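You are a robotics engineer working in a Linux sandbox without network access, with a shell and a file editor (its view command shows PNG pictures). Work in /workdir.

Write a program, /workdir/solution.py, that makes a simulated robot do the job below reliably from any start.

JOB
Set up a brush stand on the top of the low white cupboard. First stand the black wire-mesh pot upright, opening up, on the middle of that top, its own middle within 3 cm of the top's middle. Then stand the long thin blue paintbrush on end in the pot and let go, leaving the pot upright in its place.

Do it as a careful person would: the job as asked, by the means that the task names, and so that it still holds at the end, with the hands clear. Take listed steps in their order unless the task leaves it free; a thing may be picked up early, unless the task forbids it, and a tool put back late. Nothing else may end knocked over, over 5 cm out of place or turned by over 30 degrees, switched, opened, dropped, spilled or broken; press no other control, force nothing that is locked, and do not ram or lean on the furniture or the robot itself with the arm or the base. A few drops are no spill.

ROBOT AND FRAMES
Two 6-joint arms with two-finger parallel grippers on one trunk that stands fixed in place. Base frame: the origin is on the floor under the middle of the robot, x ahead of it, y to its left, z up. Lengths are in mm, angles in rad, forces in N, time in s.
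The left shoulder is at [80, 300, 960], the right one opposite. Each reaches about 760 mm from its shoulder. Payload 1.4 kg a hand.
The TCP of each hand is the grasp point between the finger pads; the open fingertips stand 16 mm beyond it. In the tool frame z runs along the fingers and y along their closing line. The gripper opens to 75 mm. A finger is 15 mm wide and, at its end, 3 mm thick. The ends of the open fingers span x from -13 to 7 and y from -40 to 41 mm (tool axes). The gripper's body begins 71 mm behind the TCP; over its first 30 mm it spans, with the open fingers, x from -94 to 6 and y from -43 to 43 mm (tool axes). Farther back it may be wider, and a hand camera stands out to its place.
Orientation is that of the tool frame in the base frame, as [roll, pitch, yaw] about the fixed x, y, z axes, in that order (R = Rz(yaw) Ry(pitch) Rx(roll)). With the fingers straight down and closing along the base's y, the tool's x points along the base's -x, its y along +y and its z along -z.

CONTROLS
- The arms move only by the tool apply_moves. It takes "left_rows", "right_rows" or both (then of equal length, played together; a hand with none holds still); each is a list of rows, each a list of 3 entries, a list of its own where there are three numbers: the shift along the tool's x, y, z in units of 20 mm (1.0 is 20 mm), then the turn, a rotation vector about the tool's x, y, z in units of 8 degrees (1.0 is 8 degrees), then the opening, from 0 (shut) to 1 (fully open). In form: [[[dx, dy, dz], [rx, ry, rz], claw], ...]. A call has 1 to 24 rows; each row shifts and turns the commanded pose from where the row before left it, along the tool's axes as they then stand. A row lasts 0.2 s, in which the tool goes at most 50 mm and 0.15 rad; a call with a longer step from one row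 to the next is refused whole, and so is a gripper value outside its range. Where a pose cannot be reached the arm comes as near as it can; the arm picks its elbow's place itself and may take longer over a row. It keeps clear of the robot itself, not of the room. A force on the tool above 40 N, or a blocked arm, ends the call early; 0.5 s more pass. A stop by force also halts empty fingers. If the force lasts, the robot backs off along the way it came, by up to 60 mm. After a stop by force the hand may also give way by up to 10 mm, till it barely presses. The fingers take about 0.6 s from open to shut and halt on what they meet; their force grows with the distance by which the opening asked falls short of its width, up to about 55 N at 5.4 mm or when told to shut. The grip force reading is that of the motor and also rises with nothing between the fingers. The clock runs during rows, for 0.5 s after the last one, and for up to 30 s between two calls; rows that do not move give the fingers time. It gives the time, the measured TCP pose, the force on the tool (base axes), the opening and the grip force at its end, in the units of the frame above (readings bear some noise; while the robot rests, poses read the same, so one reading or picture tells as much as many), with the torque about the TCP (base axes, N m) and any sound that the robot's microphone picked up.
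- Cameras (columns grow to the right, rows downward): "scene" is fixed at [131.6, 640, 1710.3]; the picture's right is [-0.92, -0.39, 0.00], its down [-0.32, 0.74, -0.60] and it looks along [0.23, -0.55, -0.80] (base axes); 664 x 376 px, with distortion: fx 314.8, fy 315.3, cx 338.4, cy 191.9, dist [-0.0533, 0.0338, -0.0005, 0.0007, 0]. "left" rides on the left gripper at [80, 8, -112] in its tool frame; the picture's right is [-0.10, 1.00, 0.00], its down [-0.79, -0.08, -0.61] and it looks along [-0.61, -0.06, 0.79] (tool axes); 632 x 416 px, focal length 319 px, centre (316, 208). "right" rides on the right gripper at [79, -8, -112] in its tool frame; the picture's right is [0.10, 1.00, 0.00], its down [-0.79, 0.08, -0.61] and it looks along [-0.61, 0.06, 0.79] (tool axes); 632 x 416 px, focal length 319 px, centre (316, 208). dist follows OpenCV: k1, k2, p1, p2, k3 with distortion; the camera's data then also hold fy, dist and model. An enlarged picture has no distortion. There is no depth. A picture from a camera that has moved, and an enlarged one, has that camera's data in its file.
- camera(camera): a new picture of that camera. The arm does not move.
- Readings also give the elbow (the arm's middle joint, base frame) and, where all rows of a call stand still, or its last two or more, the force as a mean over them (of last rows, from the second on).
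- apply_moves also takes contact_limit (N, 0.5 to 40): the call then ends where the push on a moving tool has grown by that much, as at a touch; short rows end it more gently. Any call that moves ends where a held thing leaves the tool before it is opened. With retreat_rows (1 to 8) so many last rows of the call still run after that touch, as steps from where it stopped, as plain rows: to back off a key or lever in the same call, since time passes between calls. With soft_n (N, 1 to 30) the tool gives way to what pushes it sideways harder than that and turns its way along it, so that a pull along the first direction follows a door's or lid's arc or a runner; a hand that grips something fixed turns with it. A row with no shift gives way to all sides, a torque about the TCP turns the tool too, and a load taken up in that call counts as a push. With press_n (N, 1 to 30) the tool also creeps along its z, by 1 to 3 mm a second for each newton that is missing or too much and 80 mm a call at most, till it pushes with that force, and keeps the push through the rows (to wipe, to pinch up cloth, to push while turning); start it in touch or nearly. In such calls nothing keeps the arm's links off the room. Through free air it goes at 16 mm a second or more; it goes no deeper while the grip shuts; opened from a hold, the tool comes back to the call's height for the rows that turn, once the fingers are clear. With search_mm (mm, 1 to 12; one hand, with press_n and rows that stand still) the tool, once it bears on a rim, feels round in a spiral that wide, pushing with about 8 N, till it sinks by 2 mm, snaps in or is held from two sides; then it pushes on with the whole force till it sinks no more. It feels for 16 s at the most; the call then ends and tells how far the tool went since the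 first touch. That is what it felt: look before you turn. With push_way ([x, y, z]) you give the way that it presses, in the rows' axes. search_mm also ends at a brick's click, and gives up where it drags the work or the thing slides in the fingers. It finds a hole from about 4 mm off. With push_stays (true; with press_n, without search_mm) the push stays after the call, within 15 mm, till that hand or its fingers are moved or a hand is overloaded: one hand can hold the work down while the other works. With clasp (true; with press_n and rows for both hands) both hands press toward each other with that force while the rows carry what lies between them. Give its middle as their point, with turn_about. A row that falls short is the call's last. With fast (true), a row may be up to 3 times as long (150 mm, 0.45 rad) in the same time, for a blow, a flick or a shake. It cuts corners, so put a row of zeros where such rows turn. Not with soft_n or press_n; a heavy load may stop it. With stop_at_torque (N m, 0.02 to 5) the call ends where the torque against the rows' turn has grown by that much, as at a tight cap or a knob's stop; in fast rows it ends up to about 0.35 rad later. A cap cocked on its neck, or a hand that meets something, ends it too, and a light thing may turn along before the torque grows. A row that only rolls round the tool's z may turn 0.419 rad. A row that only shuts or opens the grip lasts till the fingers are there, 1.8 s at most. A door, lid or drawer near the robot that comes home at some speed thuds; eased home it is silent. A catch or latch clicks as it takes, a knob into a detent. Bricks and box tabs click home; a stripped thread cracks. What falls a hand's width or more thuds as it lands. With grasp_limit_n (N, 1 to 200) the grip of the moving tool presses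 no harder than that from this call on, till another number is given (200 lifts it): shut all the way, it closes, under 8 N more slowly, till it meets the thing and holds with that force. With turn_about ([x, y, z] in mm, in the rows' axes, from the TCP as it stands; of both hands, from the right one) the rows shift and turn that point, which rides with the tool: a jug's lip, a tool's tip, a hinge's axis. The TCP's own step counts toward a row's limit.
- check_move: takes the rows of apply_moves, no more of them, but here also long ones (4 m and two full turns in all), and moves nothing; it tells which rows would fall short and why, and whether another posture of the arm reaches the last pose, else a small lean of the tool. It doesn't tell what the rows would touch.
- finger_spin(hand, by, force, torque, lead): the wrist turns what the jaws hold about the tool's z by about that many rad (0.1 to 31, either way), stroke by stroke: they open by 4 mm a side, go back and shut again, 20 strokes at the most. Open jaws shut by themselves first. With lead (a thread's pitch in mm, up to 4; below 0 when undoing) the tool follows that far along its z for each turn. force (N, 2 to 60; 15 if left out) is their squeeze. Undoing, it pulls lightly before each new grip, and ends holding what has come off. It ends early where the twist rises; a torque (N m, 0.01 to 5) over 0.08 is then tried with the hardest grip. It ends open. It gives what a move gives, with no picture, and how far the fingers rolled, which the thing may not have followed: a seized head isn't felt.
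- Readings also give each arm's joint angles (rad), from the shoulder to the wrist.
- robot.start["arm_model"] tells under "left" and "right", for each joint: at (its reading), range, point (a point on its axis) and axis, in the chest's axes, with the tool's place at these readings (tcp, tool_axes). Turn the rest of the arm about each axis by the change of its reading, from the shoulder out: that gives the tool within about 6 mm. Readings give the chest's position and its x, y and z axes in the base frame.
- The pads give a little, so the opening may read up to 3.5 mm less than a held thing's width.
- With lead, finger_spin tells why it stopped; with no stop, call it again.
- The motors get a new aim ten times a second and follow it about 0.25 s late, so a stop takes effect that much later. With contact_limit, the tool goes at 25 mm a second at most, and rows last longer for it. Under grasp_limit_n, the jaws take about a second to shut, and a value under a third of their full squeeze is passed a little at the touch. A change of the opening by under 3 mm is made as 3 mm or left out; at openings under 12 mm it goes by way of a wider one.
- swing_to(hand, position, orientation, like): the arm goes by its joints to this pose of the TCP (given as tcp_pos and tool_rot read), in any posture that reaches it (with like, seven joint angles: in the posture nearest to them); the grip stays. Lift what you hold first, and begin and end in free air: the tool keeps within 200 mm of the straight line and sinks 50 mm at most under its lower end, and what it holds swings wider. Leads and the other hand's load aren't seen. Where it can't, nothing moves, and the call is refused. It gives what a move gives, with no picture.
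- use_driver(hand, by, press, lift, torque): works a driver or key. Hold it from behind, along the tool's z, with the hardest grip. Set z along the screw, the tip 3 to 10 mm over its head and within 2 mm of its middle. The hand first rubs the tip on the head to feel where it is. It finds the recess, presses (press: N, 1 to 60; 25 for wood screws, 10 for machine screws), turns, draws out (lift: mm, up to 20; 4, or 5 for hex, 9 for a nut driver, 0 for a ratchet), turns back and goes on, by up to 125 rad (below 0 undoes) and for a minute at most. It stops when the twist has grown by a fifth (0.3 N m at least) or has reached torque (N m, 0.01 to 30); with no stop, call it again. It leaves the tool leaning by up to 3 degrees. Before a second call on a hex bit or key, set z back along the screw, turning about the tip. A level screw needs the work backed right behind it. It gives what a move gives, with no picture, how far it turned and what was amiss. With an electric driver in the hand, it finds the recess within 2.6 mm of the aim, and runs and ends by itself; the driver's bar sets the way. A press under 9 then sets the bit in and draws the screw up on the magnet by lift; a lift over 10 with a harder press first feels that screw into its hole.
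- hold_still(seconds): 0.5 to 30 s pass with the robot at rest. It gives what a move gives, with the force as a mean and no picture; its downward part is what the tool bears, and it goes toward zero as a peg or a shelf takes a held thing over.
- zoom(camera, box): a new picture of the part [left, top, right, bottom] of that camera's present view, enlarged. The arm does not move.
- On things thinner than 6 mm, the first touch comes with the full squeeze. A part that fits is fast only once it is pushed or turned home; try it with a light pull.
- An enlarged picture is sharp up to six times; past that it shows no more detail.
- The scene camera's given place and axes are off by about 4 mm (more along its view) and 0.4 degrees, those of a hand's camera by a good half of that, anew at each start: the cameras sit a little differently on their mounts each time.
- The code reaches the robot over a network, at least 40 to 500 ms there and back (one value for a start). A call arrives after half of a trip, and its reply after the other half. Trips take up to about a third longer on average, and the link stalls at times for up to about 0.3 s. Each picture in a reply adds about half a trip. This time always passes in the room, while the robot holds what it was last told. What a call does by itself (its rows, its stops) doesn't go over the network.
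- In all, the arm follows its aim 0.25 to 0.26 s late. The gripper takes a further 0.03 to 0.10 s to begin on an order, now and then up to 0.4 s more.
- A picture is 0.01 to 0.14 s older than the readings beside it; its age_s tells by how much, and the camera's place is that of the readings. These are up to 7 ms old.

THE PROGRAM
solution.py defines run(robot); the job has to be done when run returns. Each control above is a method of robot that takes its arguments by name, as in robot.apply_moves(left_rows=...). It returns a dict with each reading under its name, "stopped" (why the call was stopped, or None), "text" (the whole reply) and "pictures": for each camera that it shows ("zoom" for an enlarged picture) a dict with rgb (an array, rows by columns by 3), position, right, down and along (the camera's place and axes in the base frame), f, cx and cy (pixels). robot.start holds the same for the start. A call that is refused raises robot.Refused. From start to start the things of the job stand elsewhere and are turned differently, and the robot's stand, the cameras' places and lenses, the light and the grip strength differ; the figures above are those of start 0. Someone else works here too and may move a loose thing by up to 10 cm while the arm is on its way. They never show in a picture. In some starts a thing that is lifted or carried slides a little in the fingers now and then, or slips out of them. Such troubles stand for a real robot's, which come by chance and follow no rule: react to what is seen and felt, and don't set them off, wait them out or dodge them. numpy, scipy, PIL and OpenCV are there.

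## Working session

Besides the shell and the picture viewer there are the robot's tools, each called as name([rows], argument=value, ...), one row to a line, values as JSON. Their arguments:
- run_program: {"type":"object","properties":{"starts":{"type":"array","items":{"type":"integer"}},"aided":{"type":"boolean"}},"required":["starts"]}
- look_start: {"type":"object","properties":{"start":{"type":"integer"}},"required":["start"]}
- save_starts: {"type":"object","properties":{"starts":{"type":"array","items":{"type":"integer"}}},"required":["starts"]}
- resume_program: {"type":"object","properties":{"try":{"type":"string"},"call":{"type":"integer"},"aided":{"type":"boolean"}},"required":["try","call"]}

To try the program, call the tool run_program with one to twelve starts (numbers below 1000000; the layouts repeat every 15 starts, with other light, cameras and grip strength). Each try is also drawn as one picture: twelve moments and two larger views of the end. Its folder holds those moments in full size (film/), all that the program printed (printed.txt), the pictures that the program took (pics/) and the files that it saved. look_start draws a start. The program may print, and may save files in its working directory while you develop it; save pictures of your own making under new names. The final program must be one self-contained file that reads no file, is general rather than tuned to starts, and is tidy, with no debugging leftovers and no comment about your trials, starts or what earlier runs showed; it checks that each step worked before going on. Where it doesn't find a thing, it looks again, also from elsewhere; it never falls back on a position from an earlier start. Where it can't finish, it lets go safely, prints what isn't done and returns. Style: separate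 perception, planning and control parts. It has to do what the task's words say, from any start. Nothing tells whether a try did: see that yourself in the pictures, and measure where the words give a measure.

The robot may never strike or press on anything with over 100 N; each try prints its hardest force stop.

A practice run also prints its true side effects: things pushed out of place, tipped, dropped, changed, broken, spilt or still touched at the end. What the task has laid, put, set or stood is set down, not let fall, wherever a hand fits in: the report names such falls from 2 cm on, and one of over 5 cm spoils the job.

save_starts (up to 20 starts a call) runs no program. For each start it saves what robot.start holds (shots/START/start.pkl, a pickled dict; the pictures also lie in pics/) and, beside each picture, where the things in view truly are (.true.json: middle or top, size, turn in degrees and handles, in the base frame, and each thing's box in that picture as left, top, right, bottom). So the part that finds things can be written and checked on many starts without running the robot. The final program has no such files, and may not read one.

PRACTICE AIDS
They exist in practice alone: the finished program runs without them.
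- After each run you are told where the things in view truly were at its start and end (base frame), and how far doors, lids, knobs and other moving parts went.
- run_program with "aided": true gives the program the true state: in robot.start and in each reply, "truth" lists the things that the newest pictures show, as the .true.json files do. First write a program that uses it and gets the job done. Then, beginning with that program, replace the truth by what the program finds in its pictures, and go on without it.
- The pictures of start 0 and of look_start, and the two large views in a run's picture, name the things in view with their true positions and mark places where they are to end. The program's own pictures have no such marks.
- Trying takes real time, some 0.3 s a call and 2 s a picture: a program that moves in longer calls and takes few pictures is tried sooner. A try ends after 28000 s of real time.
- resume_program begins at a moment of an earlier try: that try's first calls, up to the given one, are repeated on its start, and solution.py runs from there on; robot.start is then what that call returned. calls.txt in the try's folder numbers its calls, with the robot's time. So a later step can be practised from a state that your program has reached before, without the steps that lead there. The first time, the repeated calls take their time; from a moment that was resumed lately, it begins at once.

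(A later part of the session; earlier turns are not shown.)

run_program(starts=[410,411,412,413,414,415,416,417,418,419,420,421])

```text
start 410: the program ran to its end; ended at 139 s after 68 calls; force stops 0; side effects: none; picture: runs/023_start410/film.png
truly, at the start (base frame, mm): pen pot middle [521.0, -201.0, 849.0], turned -15.0 degrees; craft cupboard top top [515.0, 100.0, 800.0], turned -90.0 degrees; fine brush middle [399.0, -186.0, 805.0], turned 72.0 degrees; desk lamp switch middle [551.0, 244.0, 822.0], slid to -0.0 (shut 0.0, open 2.0); desk lamp middle [540.0, 329.0, 1028.0], turned -140.0 degrees; stapler arm middle [630.0, -191.0, 841.0], turned to -0.0 degrees (shut 0.0, open 9.0); stapler middle [630.0, -190.0, 816.0], turned -90.0 degrees; desk lamp plug middle [708.0, -120.0, 950.0], turned -90.0 degrees; desk lamp cord middle [680.0, -10.0, 821.0]
truly, at the end (base frame, mm): pen pot middle [516.0, 100.0, 849.0], turned 15.0 degrees; craft cupboard top top [515.0, 100.0, 800.0], turned -90.0 degrees; fine brush middle [538.0, 119.0, 897.0], turned 43.0 degrees; stapler arm middle [630.0, -191.0, 841.0], turned to -0.0 degrees (shut 0.0, open 9.0); stapler middle [630.0, -190.0, 816.0], turned -90.0 degrees; desk lamp plug middle [708.0, -120.0, 950.0], turned -90.0 degrees
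truly, parts that move: desk lamp switch slides from 0 (shut) to 2 (open) mm: -0 at the start, -0 to -0 on the way, -0 at the end; stapler arm turns from 0 (shut) to 9 (open) degrees: -0 at the start, -0 to -0 on the way, -0 at the end; right craft cupboard door turns from 0 (shut) to 108 (open) degrees: 0 at the start, 0 to 0 on the way, 0 at the end
The pot is 298 mm from the middle of the top.
The pot is 1 mm from the middle of the top.
The pot is 0 mm from the middle of the top.
Done: the pot stands on the middle of the top with the brush in it.

start 411: the program ran to its end; ended at 193 s after 97 calls; force stops 0; side effects: none; picture: runs/023_start411/film.png
truly, at the start (base frame, mm): pen pot middle [459.0, -239.0, 849.0], turned 40.0 degrees; craft cupboard top top [465.0, 100.0, 800.0], turned -90.0 degrees; fine brush middle [289.0, -124.0, 805.0], turned -77.0 degrees; desk lamp middle [490.0, 329.0, 1028.0], turned -140.0 degrees; desk lamp switch middle [501.0, 244.0, 822.0], slid to -0.0 (shut 0.0, open 2.0); stapler arm middle [580.0, -191.0, 841.0], turned to -0.0 degrees (shut 0.0, open 9.0); stapler middle [580.0, -190.0, 816.0], turned -90.0 degrees; desk lamp plug middle [658.0, -120.0, 950.0], turned -90.0 degrees; desk lamp cord middle [630.0, -10.0, 821.0]
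truly, at the end (base frame, mm): pen pot middle [470.0, 97.0, 849.0], turned 60.0 degrees; craft cupboard top top [465.0, 100.0, 800.0], turned -90.0 degrees; fine brush middle [488.0, 121.0, 897.0], turned 48.0 degrees; stapler arm middle [580.0, -191.0, 841.0], turned to -0.0 degrees (shut 0.0, open 9.0); stapler middle [580.0, -190.0, 816.0], turned -90.0 degrees; desk lamp plug middle [658.0, -120.0, 950.0], turned -90.0 degrees
truly, parts that move: desk lamp switch slides from 0 (shut) to 2 (open) mm: -0 at the start, -0 to -0 on the way, -0 at the end; stapler arm turns from 0 (shut) to 9 (open) degrees: -0 at the start, -0 to -0 on the way, -0 at the end; right craft cupboard door turns from 0 (shut) to 108 (open) degrees: 0 at the start, 0 to 0 on the way, 0 at the end
The pot is 338 mm from the middle of the top.
Setback: the pot is no longer where it was.
The pot is 280 mm from the middle of the top.
The pot is 6 mm from the middle of the top.
The pot is 6 mm from the middle of the top.
Done: the pot stands on the middle of the top with the brush in it.

start 412: the program ran to its end; ended at 243 s after 154 calls; force stops 0; side effects: none; picture: runs/023_start412/film.png
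truly, at the start (base frame, mm): pen pot middle [546.0, -169.0, 849.0], turned 103.0 degrees; craft cupboard top top [515.0, 100.0, 800.0], turned -90.0 degrees; fine brush middle [416.0, -100.0, 805.0], turned -119.0 degrees; desk lamp middle [540.0, 329.0, 1028.0], turned -140.0 degrees; desk lamp switch middle [551.0, 244.0, 822.0], slid to -0.0 (shut 0.0, open 2.0); stapler arm middle [630.0, -191.0, 841.0], turned to -0.0 degrees (shut 0.0, open 9.0); stapler middle [630.0, -190.0, 816.0], turned -90.0 degrees; desk lamp plug middle [708.0, -120.0, 950.0], turned -90.0 degrees; desk lamp cord middle [680.0, -10.0, 821.0]
truly, at the end (base frame, mm): pen pot middle [523.0, 106.0, 849.0], turned 75.0 degrees; craft cupboard top top [515.0, 100.0, 800.0], turned -90.0 degrees; fine brush middle [547.0, 123.0, 897.0], turned 33.0 degrees; stapler arm middle [630.0, -191.0, 841.0], turned to -0.0 degrees (shut 0.0, open 9.0); stapler middle [630.0, -190.0, 816.0], turned -90.0 degrees; desk lamp plug middle [708.0, -120.0, 950.0], turned -90.0 degrees
truly, parts that move: desk lamp switch slides from 0 (shut) to 2 (open) mm: -0 at the start, -0 to -0 on the way, -0 at the end; stapler arm turns from 0 (shut) to 9 (open) degrees: -0 at the start, -0 to -0 on the way, -0 at the end; right craft cupboard door turns from 0 (shut) to 108 (open) degrees: 0 at the start, 0 to 0 on the way, 0 at the end
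The pot is 272 mm from the middle of the top.
Setback: the pot is no longer where it was.
The pot is 200 mm from the middle of the top.
Setback: the right arm was stopped: stopped in row 5 (right hand): the held thing left the tool; the commanded pose is now the measured one.
The pot is 149 mm from the middle of the top.
The pot is 21 mm from the middle of the top.
The pot is 11 mm from the middle of the top.
The pot is 13 mm from the middle of the top.
Done: the pot stands on the middle of the top with the brush in it.

start 413: the program ran to its end; ended at 135 s after 70 calls; force stops 0; side effects: none; picture: runs/023_start413/film.png
truly, at the start (base frame, mm): pen pot middle [583.0, -121.0, 849.0], turned -129.0 degrees; craft cupboard top top [565.0, 150.0, 800.0], turned -90.0 degrees; fine brush middle [476.0, -158.0, 805.0], turned 90.0 degrees; desk lamp switch middle [601.0, 294.0, 822.0], slid to -0.0 (shut 0.0, open 2.0); desk lamp middle [590.0, 379.0, 1028.0], turned -140.0 degrees; stapler middle [680.0, -140.0, 816.0], turned -90.0 degrees; stapler arm middle [680.0, -141.0, 841.0], turned to -0.0 degrees (shut 0.0, open 9.0); desk lamp plug middle [758.0, -70.0, 950.0], turned -90.0 degrees; desk lamp cord middle [730.0, 40.0, 821.0]
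truly, at the end (base frame, mm): pen pot middle [562.0, 148.0, 849.0], turned -97.0 degrees; craft cupboard top top [565.0, 150.0, 800.0], turned -90.0 degrees; fine brush middle [580.0, 172.0, 897.0], turned 41.0 degrees; stapler arm middle [680.0, -141.0, 841.0], turned to -0.0 degrees (shut 0.0, open 9.0); stapler middle [680.0, -140.0, 816.0], turned -90.0 degrees
truly, parts that move: desk lamp switch slides from 0 (shut) to 2 (open) mm: -0 at the start, -0 to -0 on the way, -0 at the end; stapler arm turns from 0 (shut) to 9 (open) degrees: -0 at the start, -0 to -0 on the way, -0 at the end; right craft cupboard door turns from 0 (shut) to 108 (open) degrees: 0 at the start, 0 to 0 on the way, 0 at the end
The pot is 271 mm from the middle of the top.
The pot is 4 mm from the middle of the top.
The pot is 4 mm from the middle of the top.
Done: the pot stands on the middle of the top with the brush in it.

start 414: the program ran to its end; ended at 124 s after 70 calls; force stops 0; side effects: none; picture: runs/023_start414/film.png
truly, at the start (base frame, mm): pen pot middle [564.0, -14.0, 849.0], turned 115.0 degrees; fine brush middle [406.0, -85.0, 805.0], turned 108.0 degrees; desk lamp switch middle [601.0, 244.0, 822.0], slid to -0.0 (shut 0.0, open 2.0); desk lamp middle [590.0, 329.0, 1028.0], turned -140.0 degrees; stapler arm middle [680.0, -191.0, 841.0], turned to -0.0 degrees (shut 0.0, open 9.0); stapler middle [680.0, -190.0, 816.0], turned -90.0 degrees; desk lamp plug middle [758.0, -120.0, 950.0], turned -90.0 degrees; desk lamp cord middle [730.0, -10.0, 821.0]; left craft cupboard door middle [354.0, 299.0, 441.0], turned to 0.0 degrees (shut 0.0, open 108.0)
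truly, at the end (base frame, mm): pen pot middle [572.0, 101.0, 849.0], turned 117.0 degrees; craft cupboard top top [565.0, 100.0, 800.0], turned -90.0 degrees; fine brush middle [594.0, 121.0, 897.0], turned 41.0 degrees; stapler arm middle [680.0, -191.0, 841.0], turned to -0.0 degrees (shut 0.0, open 9.0); stapler middle [680.0, -190.0, 816.0], turned -90.0 degrees
truly, parts that move: desk lamp switch slides from 0 (shut) to 2 (open) mm: -0 at the start, -0 to -0 on the way, -0 at the end; stapler arm turns from 0 (shut) to 9 (open) degrees: -0 at the start, -0 to -0 on the way, -0 at the end; left craft cupboard door turns from 0 (shut) to 108 (open) degrees: 0 at the start, 0 to 0 on the way, 0 at the end; right craft cupboard door turns from 0 (shut) to 108 (open) degrees: 0 at the start, 0 to 0 on the way, 0 at the end
The pot is 113 mm from the middle of the top.
The pot is 7 mm from the middle of the top.
The pot is 7 mm from the middle of the top.
Done: the pot stands on the middle of the top with the brush in it.

start 415: the program ran to its end; ended at 227 s after 108 calls; force stops 0; side effects: none; picture: runs/023_start415/film.png
truly, at the start (base frame, mm): pen pot middle [443.0, -181.0, 849.0], turned -98.0 degrees; craft cupboard top top [515.0, 50.0, 800.0], turned -90.0 degrees; fine brush middle [354.0, -239.0, 805.0], turned -89.0 degrees; stapler arm middle [630.0, -241.0, 841.0], turned to -0.0 degrees (shut 0.0, open 9.0); stapler middle [630.0, -240.0, 816.0], turned -90.0 degrees; desk lamp middle [540.0, 279.0, 1028.0], turned -140.0 degrees; desk lamp switch middle [551.0, 194.0, 822.0], slid to -0.0 (shut 0.0, open 2.0); desk lamp plug middle [708.0, -170.0, 950.0], turned -90.0 degrees; desk lamp cord middle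 [680.0, -60.0, 821.0]; left craft cupboard door middle [304.0, 249.0, 441.0], turned to 0.0 degrees (shut 0.0, open 108.0)
truly, at the end (base frame, mm): pen pot middle [521.0, 45.0, 849.0], turned -77.0 degrees; craft cupboard top top [515.0, 50.0, 800.0], turned -90.0 degrees; fine brush middle [543.0, 66.0, 897.0], turned 35.0 degrees; stapler arm middle [630.0, -241.0, 841.0], turned to -0.0 degrees (shut 0.0, open 9.0); stapler middle [630.0, -240.0, 816.0], turned -90.0 degrees; desk lamp plug middle [708.0, -170.0, 950.0], turned -90.0 degrees
truly, parts that move: stapler arm turns from 0 (shut) to 9 (open) degrees: -0 at the start, -0 to -0 on the way, -0 at the end; desk lamp switch slides from 0 (shut) to 2 (open) mm: -0 at the start, -0 to -0 on the way, -0 at the end; left craft cupboard door turns from 0 (shut) to 108 (open) degrees: 0 at the start, 0 to 0 on the way, 0 at the end; right craft cupboard door turns from 0 (shut) to 108 (open) degrees: 0 at the start, 0 to 0 on the way, 0 at the end
The pot is 254 mm from the middle of the top.
The pot is 9 mm from the middle of the top.
Setback: the right arm was stopped: stopped in row 10 (right hand): the held thing left the tool; the commanded pose is now the measured one.
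The pot is 9 mm from the middle of the top.
The pot is 9 mm from the middle of the top.
Done: the pot stands on the middle of the top with the brush in it.

start 416: the program ran to its end; ended at 167 s after 92 calls; force stops 0; side effects: none; picture: runs/023_start416/film.png
truly, at the start (base frame, mm): pen pot middle [520.0, 16.0, 849.0], turned 150.0 degrees; craft cupboard top top [465.0, 150.0, 800.0], turned -90.0 degrees; fine brush middle [353.0, -63.0, 805.0], turned -105.0 degrees; desk lamp switch middle [501.0, 294.0, 822.0], slid to -0.0 (shut 0.0, open 2.0); desk lamp middle [490.0, 379.0, 1028.0], turned -140.0 degrees; stapler middle [580.0, -140.0, 816.0], turned -90.0 degrees; stapler arm middle [580.0, -141.0, 841.0], turned to -0.0 degrees (shut 0.0, open 9.0); desk lamp plug middle [658.0, -70.0, 950.0], turned -90.0 degrees; desk lamp cord middle [630.0, 40.0, 821.0]
truly, at the end (base frame, mm): pen pot middle [467.0, 156.0, 849.0], turned 165.0 degrees; craft cupboard top top [465.0, 150.0, 800.0], turned -90.0 degrees; fine brush middle [480.0, 183.0, 897.0], turned 60.0 degrees; stapler arm middle [580.0, -141.0, 841.0], turned to -0.0 degrees (shut 0.0, open 9.0); stapler middle [580.0, -140.0, 816.0], turned -90.0 degrees; desk lamp plug middle [658.0, -70.0, 950.0], turned -90.0 degrees; desk lamp middle [490.0, 379.0, 1028.0], turned -140.0 degrees
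truly, parts that move: desk lamp switch slides from 0 (shut) to 2 (open) mm: -0 at the start, -0 to -0 on the way, -0 at the end; stapler arm turns from 0 (shut) to 9 (open) degrees: -0 at the start, -0 to -0 on the way, -0 at the end; right craft cupboard door turns from 0 (shut) to 108 (open) degrees: 0 at the start, 0 to 0 on the way, 0 at the end
The pot is 145 mm from the middle of the top.
The pot is 7 mm from the middle of the top.
The pot is 7 mm from the middle of the top.
Done: the pot stands on the middle of the top with the brush in it.

start 417: the program ran to its end; ended at 161 s after 74 calls; force stops 0; side effects: none; picture: runs/023_start417/film.png
truly, at the start (base frame, mm): pen pot middle [467.0, 30.0, 849.0], turned -3.0 degrees; craft cupboard top top [515.0, 150.0, 800.0], turned -90.0 degrees; fine brush middle [365.0, -146.0, 805.0], turned 110.0 degrees; desk lamp switch middle [551.0, 294.0, 822.0], slid to -0.0 (shut 0.0, open 2.0); desk lamp middle [540.0, 379.0, 1028.0], turned -140.0 degrees; stapler middle [630.0, -140.0, 816.0], turned -90.0 degrees; stapler arm middle [630.0, -141.0, 841.0], turned to -0.0 degrees (shut 0.0, open 9.0); desk lamp plug middle [708.0, -70.0, 950.0], turned -90.0 degrees; desk lamp cord middle [680.0, 40.0, 821.0]
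truly, at the end (base frame, mm): pen pot middle [509.0, 145.0, 849.0], turned 5.0 degrees; craft cupboard top top [515.0, 150.0, 800.0], turned -90.0 degrees; fine brush middle [526.0, 169.0, 897.0], turned 49.0 degrees; stapler arm middle [630.0, -141.0, 841.0], turned to -0.0 degrees (shut 0.0, open 9.0); stapler middle [630.0, -140.0, 816.0], turned -90.0 degrees
truly, parts that move: desk lamp switch slides from 0 (shut) to 2 (open) mm: -0 at the start, -0 to -0 on the way, -0 at the end; stapler arm turns from 0 (shut) to 9 (open) degrees: -0 at the start, -0 to -0 on the way, -0 at the end; right craft cupboard door turns from 0 (shut) to 108 (open) degrees: 0 at the start, 0 to 0 on the way, 0 at the end
The pot is 130 mm from the middle of the top.
The pot is 8 mm from the middle of the top.
The pot is 8 mm from the middle of the top.
Done: the pot stands on the middle of the top with the brush in it.

start 418: the program ran to its end; ended at 134 s after 77 calls; force stops 0; side effects: none; picture: runs/023_start418/film.png
truly, at the start (base frame, mm): pen pot middle [591.0, -85.0, 849.0], turned -173.0 degrees; craft cupboard top top [515.0, 50.0, 800.0], turned -90.0 degrees; fine brush middle [369.0, -167.0, 805.0], turned -87.0 degrees; stapler arm middle [630.0, -241.0, 841.0], turned to -0.0 degrees (shut 0.0, open 9.0); stapler middle [630.0, -240.0, 816.0], turned -90.0 degrees; desk lamp middle [540.0, 279.0, 1028.0], turned -140.0 degrees; desk lamp plug middle [708.0, -170.0, 950.0], turned -90.0 degrees; desk lamp cord middle [680.0, -60.0, 821.0]; left craft cupboard door middle [304.0, 249.0, 441.0], turned to 0.0 degrees (shut 0.0, open 108.0)
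truly, at the end (base frame, mm): pen pot middle [529.0, 46.0, 849.0], turned -163.0 degrees; craft cupboard top top [515.0, 50.0, 800.0], turned -90.0 degrees; fine brush middle [549.0, 68.0, 896.0], turned 47.0 degrees; stapler arm middle [630.0, -241.0, 841.0], turned to -0.0 degrees (shut 0.0, open 9.0); stapler middle [630.0, -240.0, 816.0], turned -90.0 degrees; desk lamp plug middle [708.0, -170.0, 950.0], turned -90.0 degrees
truly, parts that move: stapler arm turns from 0 (shut) to 9 (open) degrees: -0 at the start, -0 to -0 on the way, -0 at the end; left craft cupboard door turns from 0 (shut) to 108 (open) degrees: 0 at the start, 0 to 0 on the way, 0 at the end; desk lamp switch slides from 0 (shut) to 2 (open) mm: -0 at the start, -0 to -0 on the way, -0 at the end; right craft cupboard door turns from 0 (shut) to 108 (open) degrees: 0 at the start, 0 to 0 on the way, 0 at the end
The pot is 154 mm from the middle of the top.
Setback: the pot is no longer where it was.
The pot is 215 mm from the middle of the top.
The pot is 13 mm from the middle of the top.
The pot is 14 mm from the middle of the top.
Done: the pot stands on the middle of the top with the brush in it.

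start 419: the program ran to its end; ended at 204 s after 116 calls; force stops 0; side effects: none; picture: runs/023_start419/film.png
truly, at the start (base frame, mm): pen pot middle [465.0, -137.0, 849.0], turned 17.0 degrees; craft cupboard top top [465.0, 150.0, 800.0], turned -90.0 degrees; fine brush middle [366.0, -22.0, 805.0], turned -87.0 degrees; desk lamp switch middle [501.0, 294.0, 822.0], slid to -0.0 (shut 0.0, open 2.0); desk lamp middle [490.0, 379.0, 1028.0], turned -140.0 degrees; stapler middle [580.0, -140.0, 816.0], turned -90.0 degrees; stapler arm middle [580.0, -141.0, 841.0], turned to -0.0 degrees (shut 0.0, open 9.0); desk lamp plug middle [658.0, -70.0, 950.0], turned -90.0 degrees; desk lamp cord middle [630.0, 40.0, 821.0]
truly, at the end (base frame, mm): pen pot middle [468.0, 149.0, 849.0], turned 40.0 degrees; craft cupboard top top [465.0, 150.0, 800.0], turned -90.0 degrees; fine brush middle [483.0, 175.0, 897.0], turned 53.0 degrees; stapler arm middle [580.0, -141.0, 841.0], turned to -0.0 degrees (shut 0.0, open 9.0); stapler middle [580.0, -140.0, 816.0], turned -90.0 degrees; desk lamp plug middle [658.0, -70.0, 950.0], turned -90.0 degrees; desk lamp middle [490.0, 379.0, 1028.0], turned -140.0 degrees
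truly, parts that move: desk lamp switch slides from 0 (shut) to 2 (open) mm: -0 at the start, -0 to -0 on the way, -0 at the end; stapler arm turns from 0 (shut) to 9 (open) degrees: -0 at the start, -0 to -0 on the way, -0 at the end; right craft cupboard door turns from 0 (shut) to 108 (open) degrees: 0 at the start, 0 to 0 on the way, 0 at the end
The pot is 285 mm from the middle of the top.
Setback: the right arm was stopped: stopped in row 10 (right hand): the held thing left the tool; the commanded pose is now the measured one.
The pot is 141 mm from the middle of the top.
Setback: the pot is no longer where it was.
The pot is 103 mm from the middle of the top.
The pot is 4 mm from the middle of the top.
The pot is 4 mm from the middle of the top.
Done: the pot stands on the middle of the top with the brush in it.

start 420: the program ran to its end; ended at 142 s after 72 calls; force stops 0; side effects: none; picture: runs/023_start420/film.png
truly, at the start (base frame, mm): pen pot middle [548.0, -107.0, 849.0], turned -81.0 degrees; craft cupboard top top [515.0, 100.0, 800.0], turned -90.0 degrees; fine brush middle [488.0, -37.0, 805.0], turned 1.0 degrees; desk lamp middle [540.0, 329.0, 1028.0], turned -140.0 degrees; desk lamp switch middle [551.0, 244.0, 822.0], slid to -0.0 (shut 0.0, open 2.0); stapler arm middle [630.0, -191.0, 841.0], turned to -0.0 degrees (shut 0.0, open 9.0); stapler middle [630.0, -190.0, 816.0], turned -90.0 degrees; desk lamp plug middle [708.0, -120.0, 950.0], turned -90.0 degrees; desk lamp cord middle [680.0, -10.0, 821.0]
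truly, at the end (base frame, mm): pen pot middle [514.0, 96.0, 849.0], turned -59.0 degrees; craft cupboard top top [515.0, 100.0, 800.0], turned -90.0 degrees; fine brush middle [536.0, 116.0, 897.0], turned 47.0 degrees; stapler arm middle [630.0, -191.0, 841.0], turned to -0.0 degrees (shut 0.0, open 9.0); stapler middle [630.0, -190.0, 816.0], turned -90.0 degrees; desk lamp plug middle [708.0, -120.0, 950.0], turned -90.0 degrees
truly, parts that move: desk lamp switch slides from 0 (shut) to 2 (open) mm: -0 at the start, -0 to -0 on the way, -0 at the end; stapler arm turns from 0 (shut) to 9 (open) degrees: -0 at the start, -0 to -0 on the way, -0 at the end; right craft cupboard door turns from 0 (shut) to 108 (open) degrees: 0 at the start, 0 to 0 on the way, 0 at the end
The pot is 210 mm from the middle of the top.
The pot is 4 mm from the middle of the top.
The pot is 4 mm from the middle of the top.
Done: the pot stands on the middle of the top with the brush in it.

start 421: the program ran to its end; ended at 145 s after 71 calls; force stops 0; side effects: none; picture: runs/023_start421/film.png
truly, at the start (base frame, mm): pen pot middle [570.0, 14.0, 849.0], turned 106.0 degrees; fine brush middle [429.0, -48.0, 805.0], turned -58.0 degrees; desk lamp switch middle [601.0, 244.0, 822.0], slid to -0.0 (shut 0.0, open 2.0); desk lamp middle [590.0, 329.0, 1028.0], turned -140.0 degrees; stapler arm middle [680.0, -191.0, 841.0], turned to -0.0 degrees (shut 0.0, open 9.0); stapler middle [680.0, -190.0, 816.0], turned -90.0 degrees; desk lamp plug middle [758.0, -120.0, 950.0], turned -90.0 degrees; left craft cupboard door middle [354.0, 299.0, 441.0], turned to 0.0 degrees (shut 0.0, open 108.0); desk lamp cord middle [730.0, -10.0, 821.0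]
truly, at the end (base frame, mm): pen pot middle [568.0, 92.0, 849.0], turned 117.0 degrees; craft cupboard top top [565.0, 100.0, 800.0], turned -90.0 degrees; fine brush middle [595.0, 106.0, 897.0], turned 31.0 degrees; stapler arm middle [680.0, -191.0, 841.0], turned to -0.0 degrees (shut 0.0, open 9.0); stapler middle [680.0, -190.0, 816.0], turned -90.0 degrees
truly, parts that move: desk lamp switch slides from 0 (shut) to 2 (open) mm: -0 at the start, -0 to -0 on the way, -0 at the end; stapler arm turns from 0 (shut) to 9 (open) degrees: -0 at the start, -0 to -0 on the way, -0 at the end; left craft cupboard door turns from 0 (shut) to 108 (open) degrees: 0 at the start, 0 to 0 on the way, 0 at the end; right craft cupboard door turns from 0 (shut) to 108 (open) degrees: 0 at the start, 0 to 0 on the way, 0 at the end
The pot is 84 mm from the middle of the top.
The pot is 7 mm from the middle of the top.
The pot is 6 mm from the middle of the top.
Done: the pot stands on the middle of the top with the brush in it.
```

View /workdir/runs/023_start415/film.png

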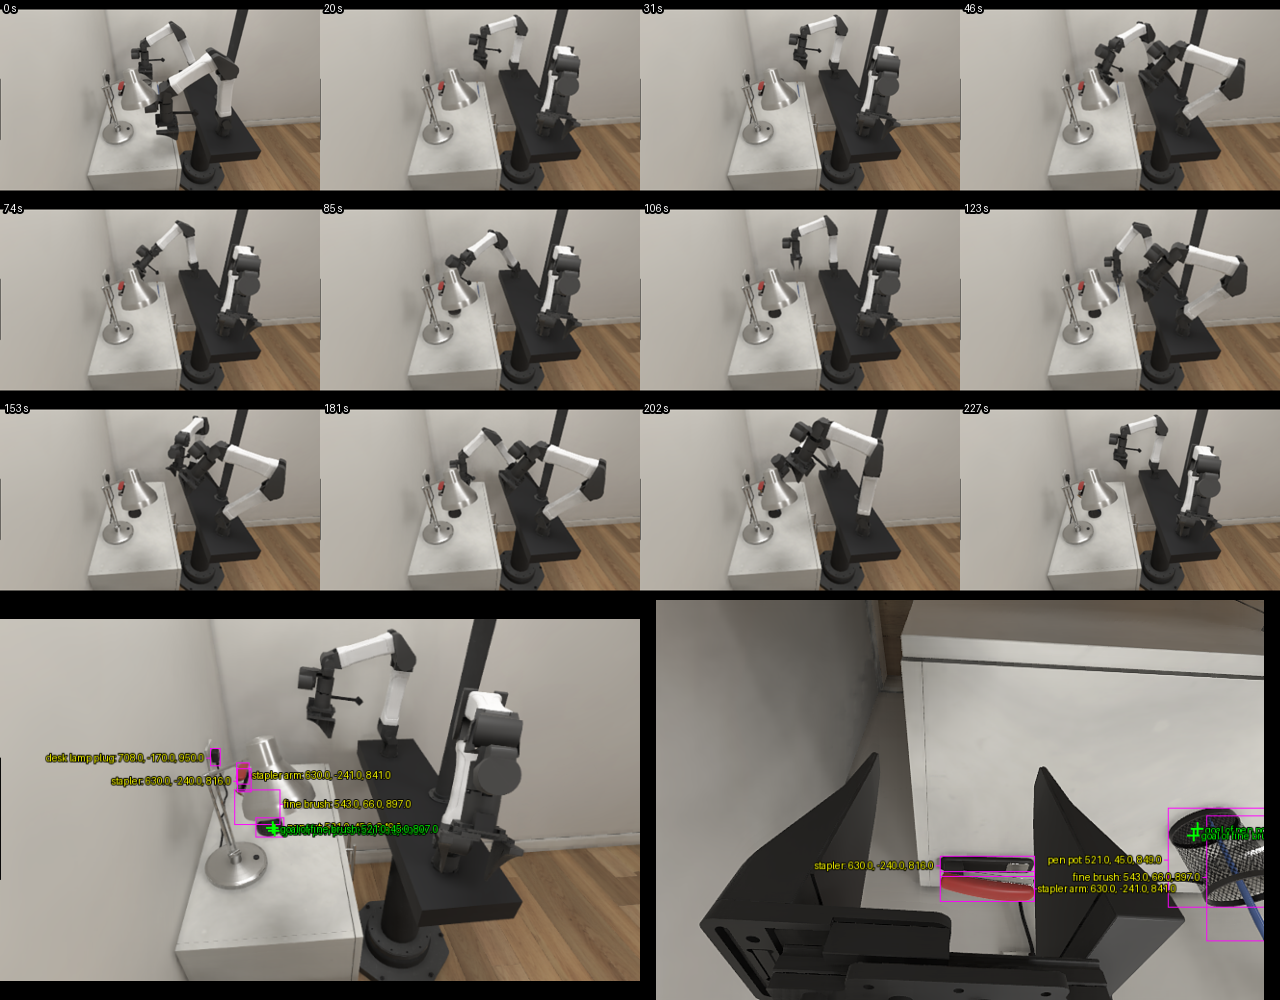

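run_program(starts=[422,423,424,425,426,427,428,429,430,431,432,433])

```text
start 422: the program ran to its end; ended at 180 s after 98 calls; force stops 0; side effects: none; picture: runs/024_start422/film.png
truly, at the start (base frame, mm): pen pot middle [504.0, -170.0, 849.0], turned 142.0 degrees; fine brush middle [486.0, -30.0, 805.0], turned 179.0 degrees; desk lamp switch middle [601.0, 244.0, 822.0], slid to -0.0 (shut 0.0, open 2.0); desk lamp middle [590.0, 329.0, 1028.0], turned -140.0 degrees; stapler arm middle [680.0, -191.0, 841.0], turned to -0.0 degrees (shut 0.0, open 9.0); stapler middle [680.0, -190.0, 816.0], turned -90.0 degrees; desk lamp plug middle [758.0, -120.0, 950.0], turned -90.0 degrees; left craft cupboard door middle [354.0, 299.0, 441.0], turned to 0.0 degrees (shut 0.0, open 108.0); desk lamp cord middle [730.0, -10.0, 821.0]
truly, at the end (base frame, mm): pen pot middle [562.0, 106.0, 849.0], turned 172.0 degrees; craft cupboard top top [565.0, 100.0, 800.0], turned -90.0 degrees; fine brush middle [585.0, 125.0, 897.0], turned 36.0 degrees; stapler arm middle [680.0, -191.0, 841.0], turned to -0.0 degrees (shut 0.0, open 9.0); stapler middle [680.0, -190.0, 816.0], turned -90.0 degrees
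truly, parts that move: desk lamp switch slides from 0 (shut) to 2 (open) mm: -0 at the start, -0 to -0 on the way, -0 at the end; stapler arm turns from 0 (shut) to 9 (open) degrees: -0 at the start, -0 to -0 on the way, -0 at the end; left craft cupboard door turns from 0 (shut) to 108 (open) degrees: 0 at the start, 0 to 0 on the way, 0 at the end; right craft cupboard door turns from 0 (shut) to 108 (open) degrees: 0 at the start, 0 to 0 on the way, 0 at the end
The pot is 277 mm from the middle of the top.
The pot is 9 mm from the middle of the top.
The pot is 7 mm from the middle of the top.
Done: the pot stands on the middle of the top with the brush in it.

start 423: the program ran to its end; ended at 132 s after 70 calls; force stops 0; side effects: none; picture: runs/024_start423/film.png
truly, at the start (base frame, mm): pen pot middle [460.0, -141.0, 849.0], turned 171.0 degrees; craft cupboard top top [515.0, 100.0, 800.0], turned -90.0 degrees; fine brush middle [388.0, -13.0, 805.0], turned 154.0 degrees; desk lamp middle [540.0, 329.0, 1028.0], turned -140.0 degrees; desk lamp switch middle [551.0, 244.0, 822.0], slid to -0.0 (shut 0.0, open 2.0); stapler arm middle [630.0, -191.0, 841.0], turned to -0.0 degrees (shut 0.0, open 9.0); stapler middle [630.0, -190.0, 816.0], turned -90.0 degrees; desk lamp plug middle [708.0, -120.0, 950.0], turned -90.0 degrees; desk lamp cord middle [680.0, -10.0, 821.0]
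truly, at the end (base frame, mm): pen pot middle [519.0, 96.0, 849.0], turned -170.0 degrees; craft cupboard top top [515.0, 100.0, 800.0], turned -90.0 degrees; fine brush middle [542.0, 115.0, 897.0], turned 42.0 degrees; stapler arm middle [630.0, -191.0, 841.0], turned to -0.0 degrees (shut 0.0, open 9.0); stapler middle [630.0, -190.0, 816.0], turned -90.0 degrees; desk lamp plug middle [708.0, -120.0, 950.0], turned -90.0 degrees
truly, parts that move: desk lamp switch slides from 0 (shut) to 2 (open) mm: -0 at the start, -0 to -0 on the way, -0 at the end; stapler arm turns from 0 (shut) to 9 (open) degrees: -0 at the start, -0 to -0 on the way, -0 at the end; right craft cupboard door turns from 0 (shut) to 108 (open) degrees: 0 at the start, 0 to 0 on the way, 0 at the end
The pot is 246 mm from the middle of the top.
The pot is 4 mm from the middle of the top.
The pot is 4 mm from the middle of the top.
Done: the pot stands on the middle of the top with the brush in it.

start 424: the program ran to its end; ended at 188 s after 98 calls; force stops 0; side effects: none; picture: runs/024_start424/film.png
truly, at the start (base frame, mm): pen pot middle [548.0, -108.0, 849.0], turned 4.0 degrees; craft cupboard top top [515.0, 100.0, 800.0], turned -90.0 degrees; fine brush middle [418.0, -211.0, 805.0], turned 177.0 degrees; desk lamp middle [540.0, 329.0, 1028.0], turned -140.0 degrees; desk lamp switch middle [551.0, 244.0, 822.0], slid to -0.0 (shut 0.0, open 2.0); stapler arm middle [630.0, -191.0, 841.0], turned to -0.0 degrees (shut 0.0, open 9.0); stapler middle [630.0, -190.0, 816.0], turned -90.0 degrees; desk lamp plug middle [708.0, -120.0, 950.0], turned -90.0 degrees; desk lamp cord middle [680.0, -10.0, 821.0]
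truly, at the end (base frame, mm): pen pot middle [522.0, 99.0, 849.0], turned 15.0 degrees; craft cupboard top top [515.0, 100.0, 800.0], turned -90.0 degrees; fine brush middle [543.0, 120.0, 897.0], turned 43.0 degrees; stapler arm middle [630.0, -191.0, 841.0], turned to -0.0 degrees (shut 0.0, open 9.0); stapler middle [630.0, -190.0, 816.0], turned -90.0 degrees; desk lamp plug middle [708.0, -120.0, 950.0], turned -90.0 degrees
truly, parts that move: desk lamp switch slides from 0 (shut) to 2 (open) mm: -0 at the start, -0 to -0 on the way, -0 at the end; stapler arm turns from 0 (shut) to 9 (open) degrees: -0 at the start, -0 to -0 on the way, -0 at the end; right craft cupboard door turns from 0 (shut) to 108 (open) degrees: 0 at the start, 0 to 0 on the way, 0 at the end
The pot is 211 mm from the middle of the top.
The pot is 9 mm from the middle of the top.
The pot is 9 mm from the middle of the top.
Done: the pot stands on the middle of the top with the brush in it.

start 425: the program ran to its end; ended at 128 s after 70 calls; force stops 0; side effects: none; picture: runs/024_start425/film.png
truly, at the start (base frame, mm): pen pot middle [521.0, -201.0, 849.0], turned -15.0 degrees; craft cupboard top top [515.0, 100.0, 800.0], turned -90.0 degrees; fine brush middle [399.0, -186.0, 805.0], turned 72.0 degrees; desk lamp middle [540.0, 329.0, 1028.0], turned -140.0 degrees; desk lamp switch middle [551.0, 244.0, 822.0], slid to -0.0 (shut 0.0, open 2.0); stapler arm middle [630.0, -191.0, 841.0], turned to -0.0 degrees (shut 0.0, open 9.0); stapler middle [630.0, -190.0, 816.0], turned -90.0 degrees; desk lamp plug middle [708.0, -120.0, 950.0], turned -90.0 degrees; desk lamp cord middle [680.0, -10.0, 821.0]
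truly, at the end (base frame, mm): pen pot middle [511.0, 100.0, 849.0], turned 24.0 degrees; craft cupboard top top [515.0, 100.0, 800.0], turned -90.0 degrees; fine brush middle [529.0, 125.0, 897.0], turned 44.0 degrees; stapler arm middle [630.0, -191.0, 841.0], turned to -0.0 degrees (shut 0.0, open 9.0); stapler middle [630.0, -190.0, 816.0], turned -90.0 degrees; desk lamp plug middle [708.0, -120.0, 950.0], turned -90.0 degrees
truly, parts that move: desk lamp switch slides from 0 (shut) to 2 (open) mm: -0 at the start, -0 to -0 on the way, -0 at the end; stapler arm turns from 0 (shut) to 9 (open) degrees: -0 at the start, -0 to -0 on the way, -0 at the end; right craft cupboard door turns from 0 (shut) to 108 (open) degrees: 0 at the start, 0 to 0 on the way, 0 at the end
The pot is 300 mm from the middle of the top.
The pot is 5 mm from the middle of the top.
The pot is 5 mm from the middle of the top.
Done: the pot stands on the middle of the top with the brush in it.

start 426: the program ran to its end; ended at 149 s after 78 calls; force stops 0; side effects: none; picture: runs/024_start426/film.png
truly, at the start (base frame, mm): pen pot middle [459.0, -239.0, 849.0], turned 40.0 degrees; craft cupboard top top [465.0, 100.0, 800.0], turned -90.0 degrees; fine brush middle [289.0, -124.0, 805.0], turned -77.0 degrees; desk lamp middle [490.0, 329.0, 1028.0], turned -140.0 degrees; desk lamp switch middle [501.0, 244.0, 822.0], slid to -0.0 (shut 0.0, open 2.0); stapler arm middle [580.0, -191.0, 841.0], turned to -0.0 degrees (shut 0.0, open 9.0); stapler middle [580.0, -190.0, 816.0], turned -90.0 degrees; desk lamp cord middle [630.0, -10.0, 821.0]; desk lamp plug middle [658.0, -120.0, 950.0], turned -90.0 degrees
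truly, at the end (base frame, mm): pen pot middle [470.0, 96.0, 849.0], turned 59.0 degrees; craft cupboard top top [465.0, 100.0, 800.0], turned -90.0 degrees; fine brush middle [487.0, 121.0, 897.0], turned 51.0 degrees; stapler arm middle [580.0, -191.0, 841.0], turned to -0.0 degrees (shut 0.0, open 9.0); stapler middle [580.0, -190.0, 816.0], turned -90.0 degrees; desk lamp plug middle [658.0, -120.0, 950.0], turned -90.0 degrees
truly, parts that move: desk lamp switch slides from 0 (shut) to 2 (open) mm: -0 at the start, -0 to -0 on the way, -0 at the end; stapler arm turns from 0 (shut) to 9 (open) degrees: -0 at the start, -0 to -0 on the way, -0 at the end; right craft cupboard door turns from 0 (shut) to 108 (open) degrees: 0 at the start, 0 to 0 on the way, 0 at the end
The pot is 335 mm from the middle of the top.
Setback: the pot is no longer where it was.
The pot is 248 mm from the middle of the top.
The pot is 4 mm from the middle of the top.
The pot is 4 mm from the middle of the top.
Done: the pot stands on the middle of the top with the brush in it.

start 427: the program ran to its end; ended at 167 s after 100 calls; force stops 0; side effects: none; picture: runs/024_start427/film.png
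truly, at the start (base frame, mm): pen pot middle [546.0, -169.0, 849.0], turned 103.0 degrees; craft cupboard top top [515.0, 100.0, 800.0], turned -90.0 degrees; fine brush middle [416.0, -100.0, 805.0], turned -119.0 degrees; desk lamp middle [540.0, 329.0, 1028.0], turned -140.0 degrees; desk lamp switch middle [551.0, 244.0, 822.0], slid to -0.0 (shut 0.0, open 2.0); stapler arm middle [630.0, -191.0, 841.0], turned to -0.0 degrees (shut 0.0, open 9.0); stapler middle [630.0, -190.0, 816.0], turned -90.0 degrees; desk lamp plug middle [708.0, -120.0, 950.0], turned -90.0 degrees; desk lamp cord middle [680.0, -10.0, 821.0]
truly, at the end (base frame, mm): pen pot middle [516.0, 97.0, 849.0], turned 122.0 degrees; craft cupboard top top [515.0, 100.0, 800.0], turned -90.0 degrees; fine brush middle [541.0, 112.0, 896.0], turned 32.0 degrees; stapler arm middle [630.0, -191.0, 841.0], turned to -0.0 degrees (shut 0.0, open 9.0); stapler middle [630.0, -190.0, 816.0], turned -90.0 degrees; desk lamp plug middle [708.0, -120.0, 950.0], turned -90.0 degrees
truly, parts that move: desk lamp switch slides from 0 (shut) to 2 (open) mm: -0 at the start, -0 to -0 on the way, -0 at the end; stapler arm turns from 0 (shut) to 9 (open) degrees: -0 at the start, -0 to -0 on the way, -0 at the end; right craft cupboard door turns from 0 (shut) to 108 (open) degrees: 0 at the start, 0 to 0 on the way, 0 at the end
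The pot is 270 mm from the middle of the top.
Setback: the pot is no longer where it was.
The pot is 216 mm from the middle of the top.
The pot is 4 mm from the middle of the top.
The pot is 4 mm from the middle of the top.
Done: the pot stands on the middle of the top with the brush in it.

start 428: the program ran to its end; ended at 184 s after 92 calls; force stops 0; side effects: none; picture: runs/024_start428/film.png
truly, at the start (base frame, mm): pen pot middle [583.0, -121.0, 849.0], turned -129.0 degrees; craft cupboard top top [565.0, 150.0, 800.0], turned -90.0 degrees; fine brush middle [476.0, -158.0, 805.0], turned 90.0 degrees; desk lamp switch middle [601.0, 294.0, 822.0], slid to -0.0 (shut 0.0, open 2.0); desk lamp middle [590.0, 379.0, 1028.0], turned -140.0 degrees; stapler middle [680.0, -140.0, 816.0], turned -90.0 degrees; stapler arm middle [680.0, -141.0, 841.0], turned to -0.0 degrees (shut 0.0, open 9.0); desk lamp plug middle [758.0, -70.0, 950.0], turned -90.0 degrees; desk lamp cord middle [730.0, 40.0, 821.0]
truly, at the end (base frame, mm): pen pot middle [570.0, 150.0, 849.0], turned -36.0 degrees; craft cupboard top top [565.0, 150.0, 800.0], turned -90.0 degrees; fine brush middle [590.0, 171.0, 897.0], turned 40.0 degrees; stapler arm middle [680.0, -141.0, 841.0], turned to -0.0 degrees (shut 0.0, open 9.0); stapler middle [680.0, -140.0, 816.0], turned -90.0 degrees
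truly, parts that move: desk lamp switch slides from 0 (shut) to 2 (open) mm: -0 at the start, -0 to -0 on the way, -0 at the end; stapler arm turns from 0 (shut) to 9 (open) degrees: -0 at the start, -0 to -0 on the way, -0 at the end; right craft cupboard door turns from 0 (shut) to 108 (open) degrees: 0 at the start, 0 to 0 on the way, 0 at the end
The pot is 268 mm from the middle of the top.
Setback: the right arm was stopped: stopped in row 11 (right hand): the held thing left the tool; the commanded pose is now the measured one.
The pot is 89 mm from the middle of the top.
The pot is 3 mm from the middle of the top.
The pot is 4 mm from the middle of the top.
Done: the pot stands on the middle of the top with the brush in it.

start 429: the program ran to its end; ended at 160 s after 72 calls; force stops 0; side effects: none; picture: runs/024_start429/film.png
truly, at the start (base frame, mm): pen pot middle [564.0, -14.0, 849.0], turned 115.0 degrees; craft cupboard top top [565.0, 100.0, 800.0], turned -90.0 degrees; fine brush middle [406.0, -85.0, 805.0], turned 108.0 degrees; desk lamp switch middle [601.0, 244.0, 822.0], slid to -0.0 (shut 0.0, open 2.0); desk lamp middle [590.0, 329.0, 1028.0], turned -140.0 degrees; stapler arm middle [680.0, -191.0, 841.0], turned to -0.0 degrees (shut 0.0, open 9.0); stapler middle [680.0, -190.0, 816.0], turned -90.0 degrees; desk lamp plug middle [758.0, -120.0, 950.0], turned -90.0 degrees; desk lamp cord middle [730.0, -10.0, 821.0]; left craft cupboard door middle [354.0, 299.0, 441.0], turned to 0.0 degrees (shut 0.0, open 108.0)
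truly, at the end (base frame, mm): pen pot middle [567.0, 99.0, 849.0], turned 123.0 degrees; craft cupboard top top [565.0, 100.0, 800.0], turned -90.0 degrees; fine brush middle [592.0, 115.0, 897.0], turned 33.0 degrees; stapler arm middle [680.0, -191.0, 841.0], turned to -0.0 degrees (shut 0.0, open 9.0); stapler middle [680.0, -190.0, 816.0], turned -90.0 degrees
truly, parts that move: desk lamp switch slides from 0 (shut) to 2 (open) mm: -0 at the start, -0 to -0 on the way, -0 at the end; stapler arm turns from 0 (shut) to 9 (open) degrees: -0 at the start, -0 to -0 on the way, -0 at the end; left craft cupboard door turns from 0 (shut) to 108 (open) degrees: 0 at the start, 0 to 0 on the way, 0 at the end; right craft cupboard door turns from 0 (shut) to 108 (open) degrees: 0 at the start, 0 to 0 on the way, 0 at the end
The pot is 113 mm from the middle of the top.
The pot is 3 mm from the middle of the top.
The pot is 4 mm from the middle of the top.
Done: the pot stands on the middle of the top with the brush in it.

start 430: the program ran to its end; ended at 143 s after 71 calls; force stops 0; side effects: none; picture: runs/024_start430/film.png
truly, at the start (base frame, mm): pen pot middle [443.0, -181.0, 849.0], turned -98.0 degrees; craft cupboard top top [515.0, 50.0, 800.0], turned -90.0 degrees; fine brush middle [354.0, -239.0, 805.0], turned -89.0 degrees; stapler arm middle [630.0, -241.0, 841.0], turned to -0.0 degrees (shut 0.0, open 9.0); stapler middle [630.0, -240.0, 816.0], turned -90.0 degrees; desk lamp middle [540.0, 279.0, 1028.0], turned -140.0 degrees; desk lamp plug middle [708.0, -170.0, 950.0], turned -90.0 degrees; desk lamp cord middle [680.0, -60.0, 821.0]; left craft cupboard door middle [304.0, 249.0, 441.0], turned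 to 0.0 degrees (shut 0.0, open 108.0)
truly, at the end (base frame, mm): pen pot middle [520.0, 47.0, 849.0], turned -83.0 degrees; craft cupboard top top [515.0, 50.0, 800.0], turned -90.0 degrees; fine brush middle [546.0, 62.0, 897.0], turned 33.0 degrees; stapler arm middle [630.0, -241.0, 841.0], turned to -0.0 degrees (shut 0.0, open 9.0); stapler middle [630.0, -240.0, 816.0], turned -90.0 degrees; desk lamp plug middle [708.0, -170.0, 950.0], turned -90.0 degrees
truly, parts that move: stapler arm turns from 0 (shut) to 9 (open) degrees: -0 at the start, -0 to -0 on the way, -0 at the end; left craft cupboard door turns from 0 (shut) to 108 (open) degrees: 0 at the start, 0 to 0 on the way, 0 at the end; desk lamp switch slides from 0 (shut) to 2 (open) mm: -0 at the start, -0 to -0 on the way, -0 at the end; right craft cupboard door turns from 0 (shut) to 108 (open) degrees: 0 at the start, 0 to 0 on the way, 0 at the end
The pot is 241 mm from the middle of the top.
The pot is 5 mm from the middle of the top.
The pot is 5 mm from the middle of the top.
Done: the pot stands on the middle of the top with the brush in it.

start 431: the program ran to its end; ended at 215 s after 112 calls; force stops 0; side effects: none; picture: runs/024_start431/film.png
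truly, at the start (base frame, mm): pen pot middle [520.0, 16.0, 849.0], turned 150.0 degrees; craft cupboard top top [465.0, 150.0, 800.0], turned -90.0 degrees; fine brush middle [353.0, -63.0, 805.0], turned -105.0 degrees; desk lamp switch middle [501.0, 294.0, 822.0], slid to -0.0 (shut 0.0, open 2.0); desk lamp middle [490.0, 379.0, 1028.0], turned -140.0 degrees; stapler middle [580.0, -140.0, 816.0], turned -90.0 degrees; stapler arm middle [580.0, -141.0, 841.0], turned to -0.0 degrees (shut 0.0, open 9.0); desk lamp plug middle [658.0, -70.0, 950.0], turned -90.0 degrees; desk lamp cord middle [630.0, 40.0, 821.0]
truly, at the end (base frame, mm): pen pot middle [469.0, 156.0, 849.0], turned 164.0 degrees; craft cupboard top top [465.0, 150.0, 800.0], turned -90.0 degrees; fine brush middle [489.0, 178.0, 897.0], turned 60.0 degrees; stapler arm middle [580.0, -141.0, 841.0], turned to -0.0 degrees (shut 0.0, open 9.0); stapler middle [580.0, -140.0, 816.0], turned -90.0 degrees; desk lamp plug middle [658.0, -70.0, 950.0], turned -90.0 degrees; desk lamp middle [490.0, 379.0, 1028.0], turned -140.0 degrees
truly, parts that move: desk lamp switch slides from 0 (shut) to 2 (open) mm: -0 at the start, -0 to -0 on the way, -0 at the end; stapler arm turns from 0 (shut) to 9 (open) degrees: -0 at the start, -0 to -0 on the way, -0 at the end; right craft cupboard door turns from 0 (shut) to 108 (open) degrees: 0 at the start, 0 to 0 on the way, 0 at the end
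The pot is 146 mm from the middle of the top.
The pot is 5 mm from the middle of the top.
Setback: the fingers missed the brush.
The pot is 6 mm from the middle of the top.
The pot is 9 mm from the middle of the top.
Done: the pot stands on the middle of the top with the brush in it.

start 432: the program ran to its end; ended at 125 s after 70 calls; force stops 0; side effects: none; picture: runs/024_start432/film.png
truly, at the start (base frame, mm): pen pot middle [467.0, 30.0, 849.0], turned -3.0 degrees; fine brush middle [365.0, -146.0, 805.0], turned 110.0 degrees; desk lamp switch middle [551.0, 294.0, 822.0], slid to -0.0 (shut 0.0, open 2.0); desk lamp middle [540.0, 379.0, 1028.0], turned -140.0 degrees; stapler middle [630.0, -140.0, 816.0], turned -90.0 degrees; stapler arm middle [630.0, -141.0, 841.0], turned to -0.0 degrees (shut 0.0, open 9.0); desk lamp plug middle [708.0, -70.0, 950.0], turned -90.0 degrees; desk lamp cord middle [680.0, 40.0, 821.0]
truly, at the end (base frame, mm): pen pot middle [522.0, 151.0, 849.0], turned 1.0 degrees; craft cupboard top top [515.0, 150.0, 800.0], turned -90.0 degrees; fine brush middle [544.0, 171.0, 897.0], turned 51.0 degrees; stapler arm middle [630.0, -141.0, 841.0], turned to -0.0 degrees (shut 0.0, open 9.0); stapler middle [630.0, -140.0, 816.0], turned -90.0 degrees
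truly, parts that move: desk lamp switch slides from 0 (shut) to 2 (open) mm: -0 at the start, -0 to -0 on the way, -0 at the end; stapler arm turns from 0 (shut) to 9 (open) degrees: -0 at the start, -0 to -0 on the way, -0 at the end; right craft cupboard door turns from 0 (shut) to 108 (open) degrees: 0 at the start, 0 to 0 on the way, 0 at the end
The pot is 128 mm from the middle of the top.
The pot is 6 mm from the middle of the top.
The pot is 8 mm from the middle of the top.
Done: the pot stands on the middle of the top with the brush in it.

start 433: the program ran to its end; ended at 157 s after 85 calls; force stops 0; side effects: none; picture: runs/024_start433/film.png
truly, at the start (base frame, mm): pen pot middle [591.0, -85.0, 849.0], turned -173.0 degrees; craft cupboard top top [515.0, 50.0, 800.0], turned -90.0 degrees; fine brush middle [369.0, -167.0, 805.0], turned -87.0 degrees; stapler arm middle [630.0, -241.0, 841.0], turned to -0.0 degrees (shut 0.0, open 9.0); stapler middle [630.0, -240.0, 816.0], turned -90.0 degrees; desk lamp middle [540.0, 279.0, 1028.0], turned -140.0 degrees; desk lamp plug middle [708.0, -170.0, 950.0], turned -90.0 degrees; desk lamp cord middle [680.0, -60.0, 821.0]; left craft cupboard door middle [304.0, 249.0, 441.0], turned to 0.0 degrees (shut 0.0, open 108.0)
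truly, at the end (base frame, mm): pen pot middle [527.0, 48.0, 849.0], turned -162.0 degrees; craft cupboard top top [515.0, 50.0, 800.0], turned -90.0 degrees; fine brush middle [546.0, 70.0, 897.0], turned 48.0 degrees; stapler arm middle [630.0, -241.0, 841.0], turned to -0.0 degrees (shut 0.0, open 9.0); stapler middle [630.0, -240.0, 816.0], turned -90.0 degrees; desk lamp plug middle [708.0, -170.0, 950.0], turned -90.0 degrees
truly, parts that move: stapler arm turns from 0 (shut) to 9 (open) degrees: -0 at the start, -0 to -0 on the way, -0 at the end; left craft cupboard door turns from 0 (shut) to 108 (open) degrees: 0 at the start, 0 to 0 on the way, 0 at the end; desk lamp switch slides from 0 (shut) to 2 (open) mm: -0 at the start, -0 to -0 on the way, -0 at the end; right craft cupboard door turns from 0 (shut) to 108 (open) degrees: 0 at the start, 0 to 0 on the way, 0 at the end
The pot is 153 mm from the middle of the top.
The pot is 15 mm from the middle of the top.
The pot is 13 mm from the middle of the top.
The pot is 13 mm from the middle of the top.
Done: the pot stands on the middle of the top with the brush in it.
```

```bash
cd /workdir && md5sum solution.py dev/final_c.py && for r in 024_start431 023_start415; do echo $r; ls runs/$r/pics | grep png | tr '\n' ' '; echo; done; grep -v apply_moves runs/024_start431/calls.txt | tr '\n' ';'; echo; grep -v apply_moves runs/023_start415/calls.txt | tr '\n' ';'
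```

```text
246513898c1187bfea96fc768bdf083f  solution.py
246513898c1187bfea96fc768bdf083f  dev/final_c.py
024_start431
000_left.png 000_right.png 000_scene.png 007_scene.png 011_scene.png 012_scene.png 015_right.png 016_zoom.png 017_zoom.png 021_right.png 044_right.png 045_zoom.png 048_zoom.png 052_right.png 075_zoom.png 079_right.png 090_right.png 091_zoom.png 093_zoom.png 097_right.png 099_right.png 116_left.png 119_left.png 127_left.png 132_right.png 133_left.png 137_zoom.png 
023_start415
000_left.png 000_right.png 000_scene.png 007_scene.png 011_scene.png 012_scene.png 016_scene.png 018_right.png 021_right.png 024_right.png 026_right.png 029_zoom.png 030_zoom.png 033_right.png 051_right.png 052_zoom.png 055_zoom.png 059_right.png 062_right.png 076_right.png 078_zoom.png 081_zoom.png 085_zoom.png 087_right.png 089_right.png 092_right.png 094_right.png 098_right.png 100_right.png 114_left.png 121_left.png 125_right.png 126_left.png 130_zoom.png 
6 12.3 s camera;9 20.8 s camera;10 32.2 s camera;12 37.6 s camera;13 39.0 s zoom;14 39.9 s zoom;17 44.1 s camera;35 74.1 s camera;36 75.8 s zoom;38 80.7 s zoom;41 86.4 s camera;59 117.3 s zoom;62 123.7 s camera;71 139.3 s camera;72 140.9 s zoom;74 145.9 s zoom;77 152.3 s camera;79 154.1 s camera;93 180.7 s camera;96 183.8 s camera;103 194.8 s camera;107 201.4 s camera;108 202.8 s camera;111 210.3 s zoom;
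6 11.4 s camera;9 19.9 s camera;10 31.4 s camera;13 41.0 s camera;15 46.0 s camera;17 50.1 s camera;19 54.6 s camera;21 58.3 s camera;23 65.3 s zoom;24 65.9 s zoom;27 69.6 s camera;41 95.0 s camera;42 96.7 s zoom;44 101.5 s zoom;47 108.2 s camera;50 111.1 s camera;61 133.5 s camera;63 139.8 s zoom;65 144.7 s zoom;68 153.1 s zoom;70 157.0 s camera;72 159.8 s camera;74 162.8 s camera;76 165.7 s camera;79 171.4 s camera;81 173.3 s camera;93 195.7 s camera;99 205.2 s camera;103 211.6 s camera;104 213.4 s camera;107 221.8 s zoom;
```

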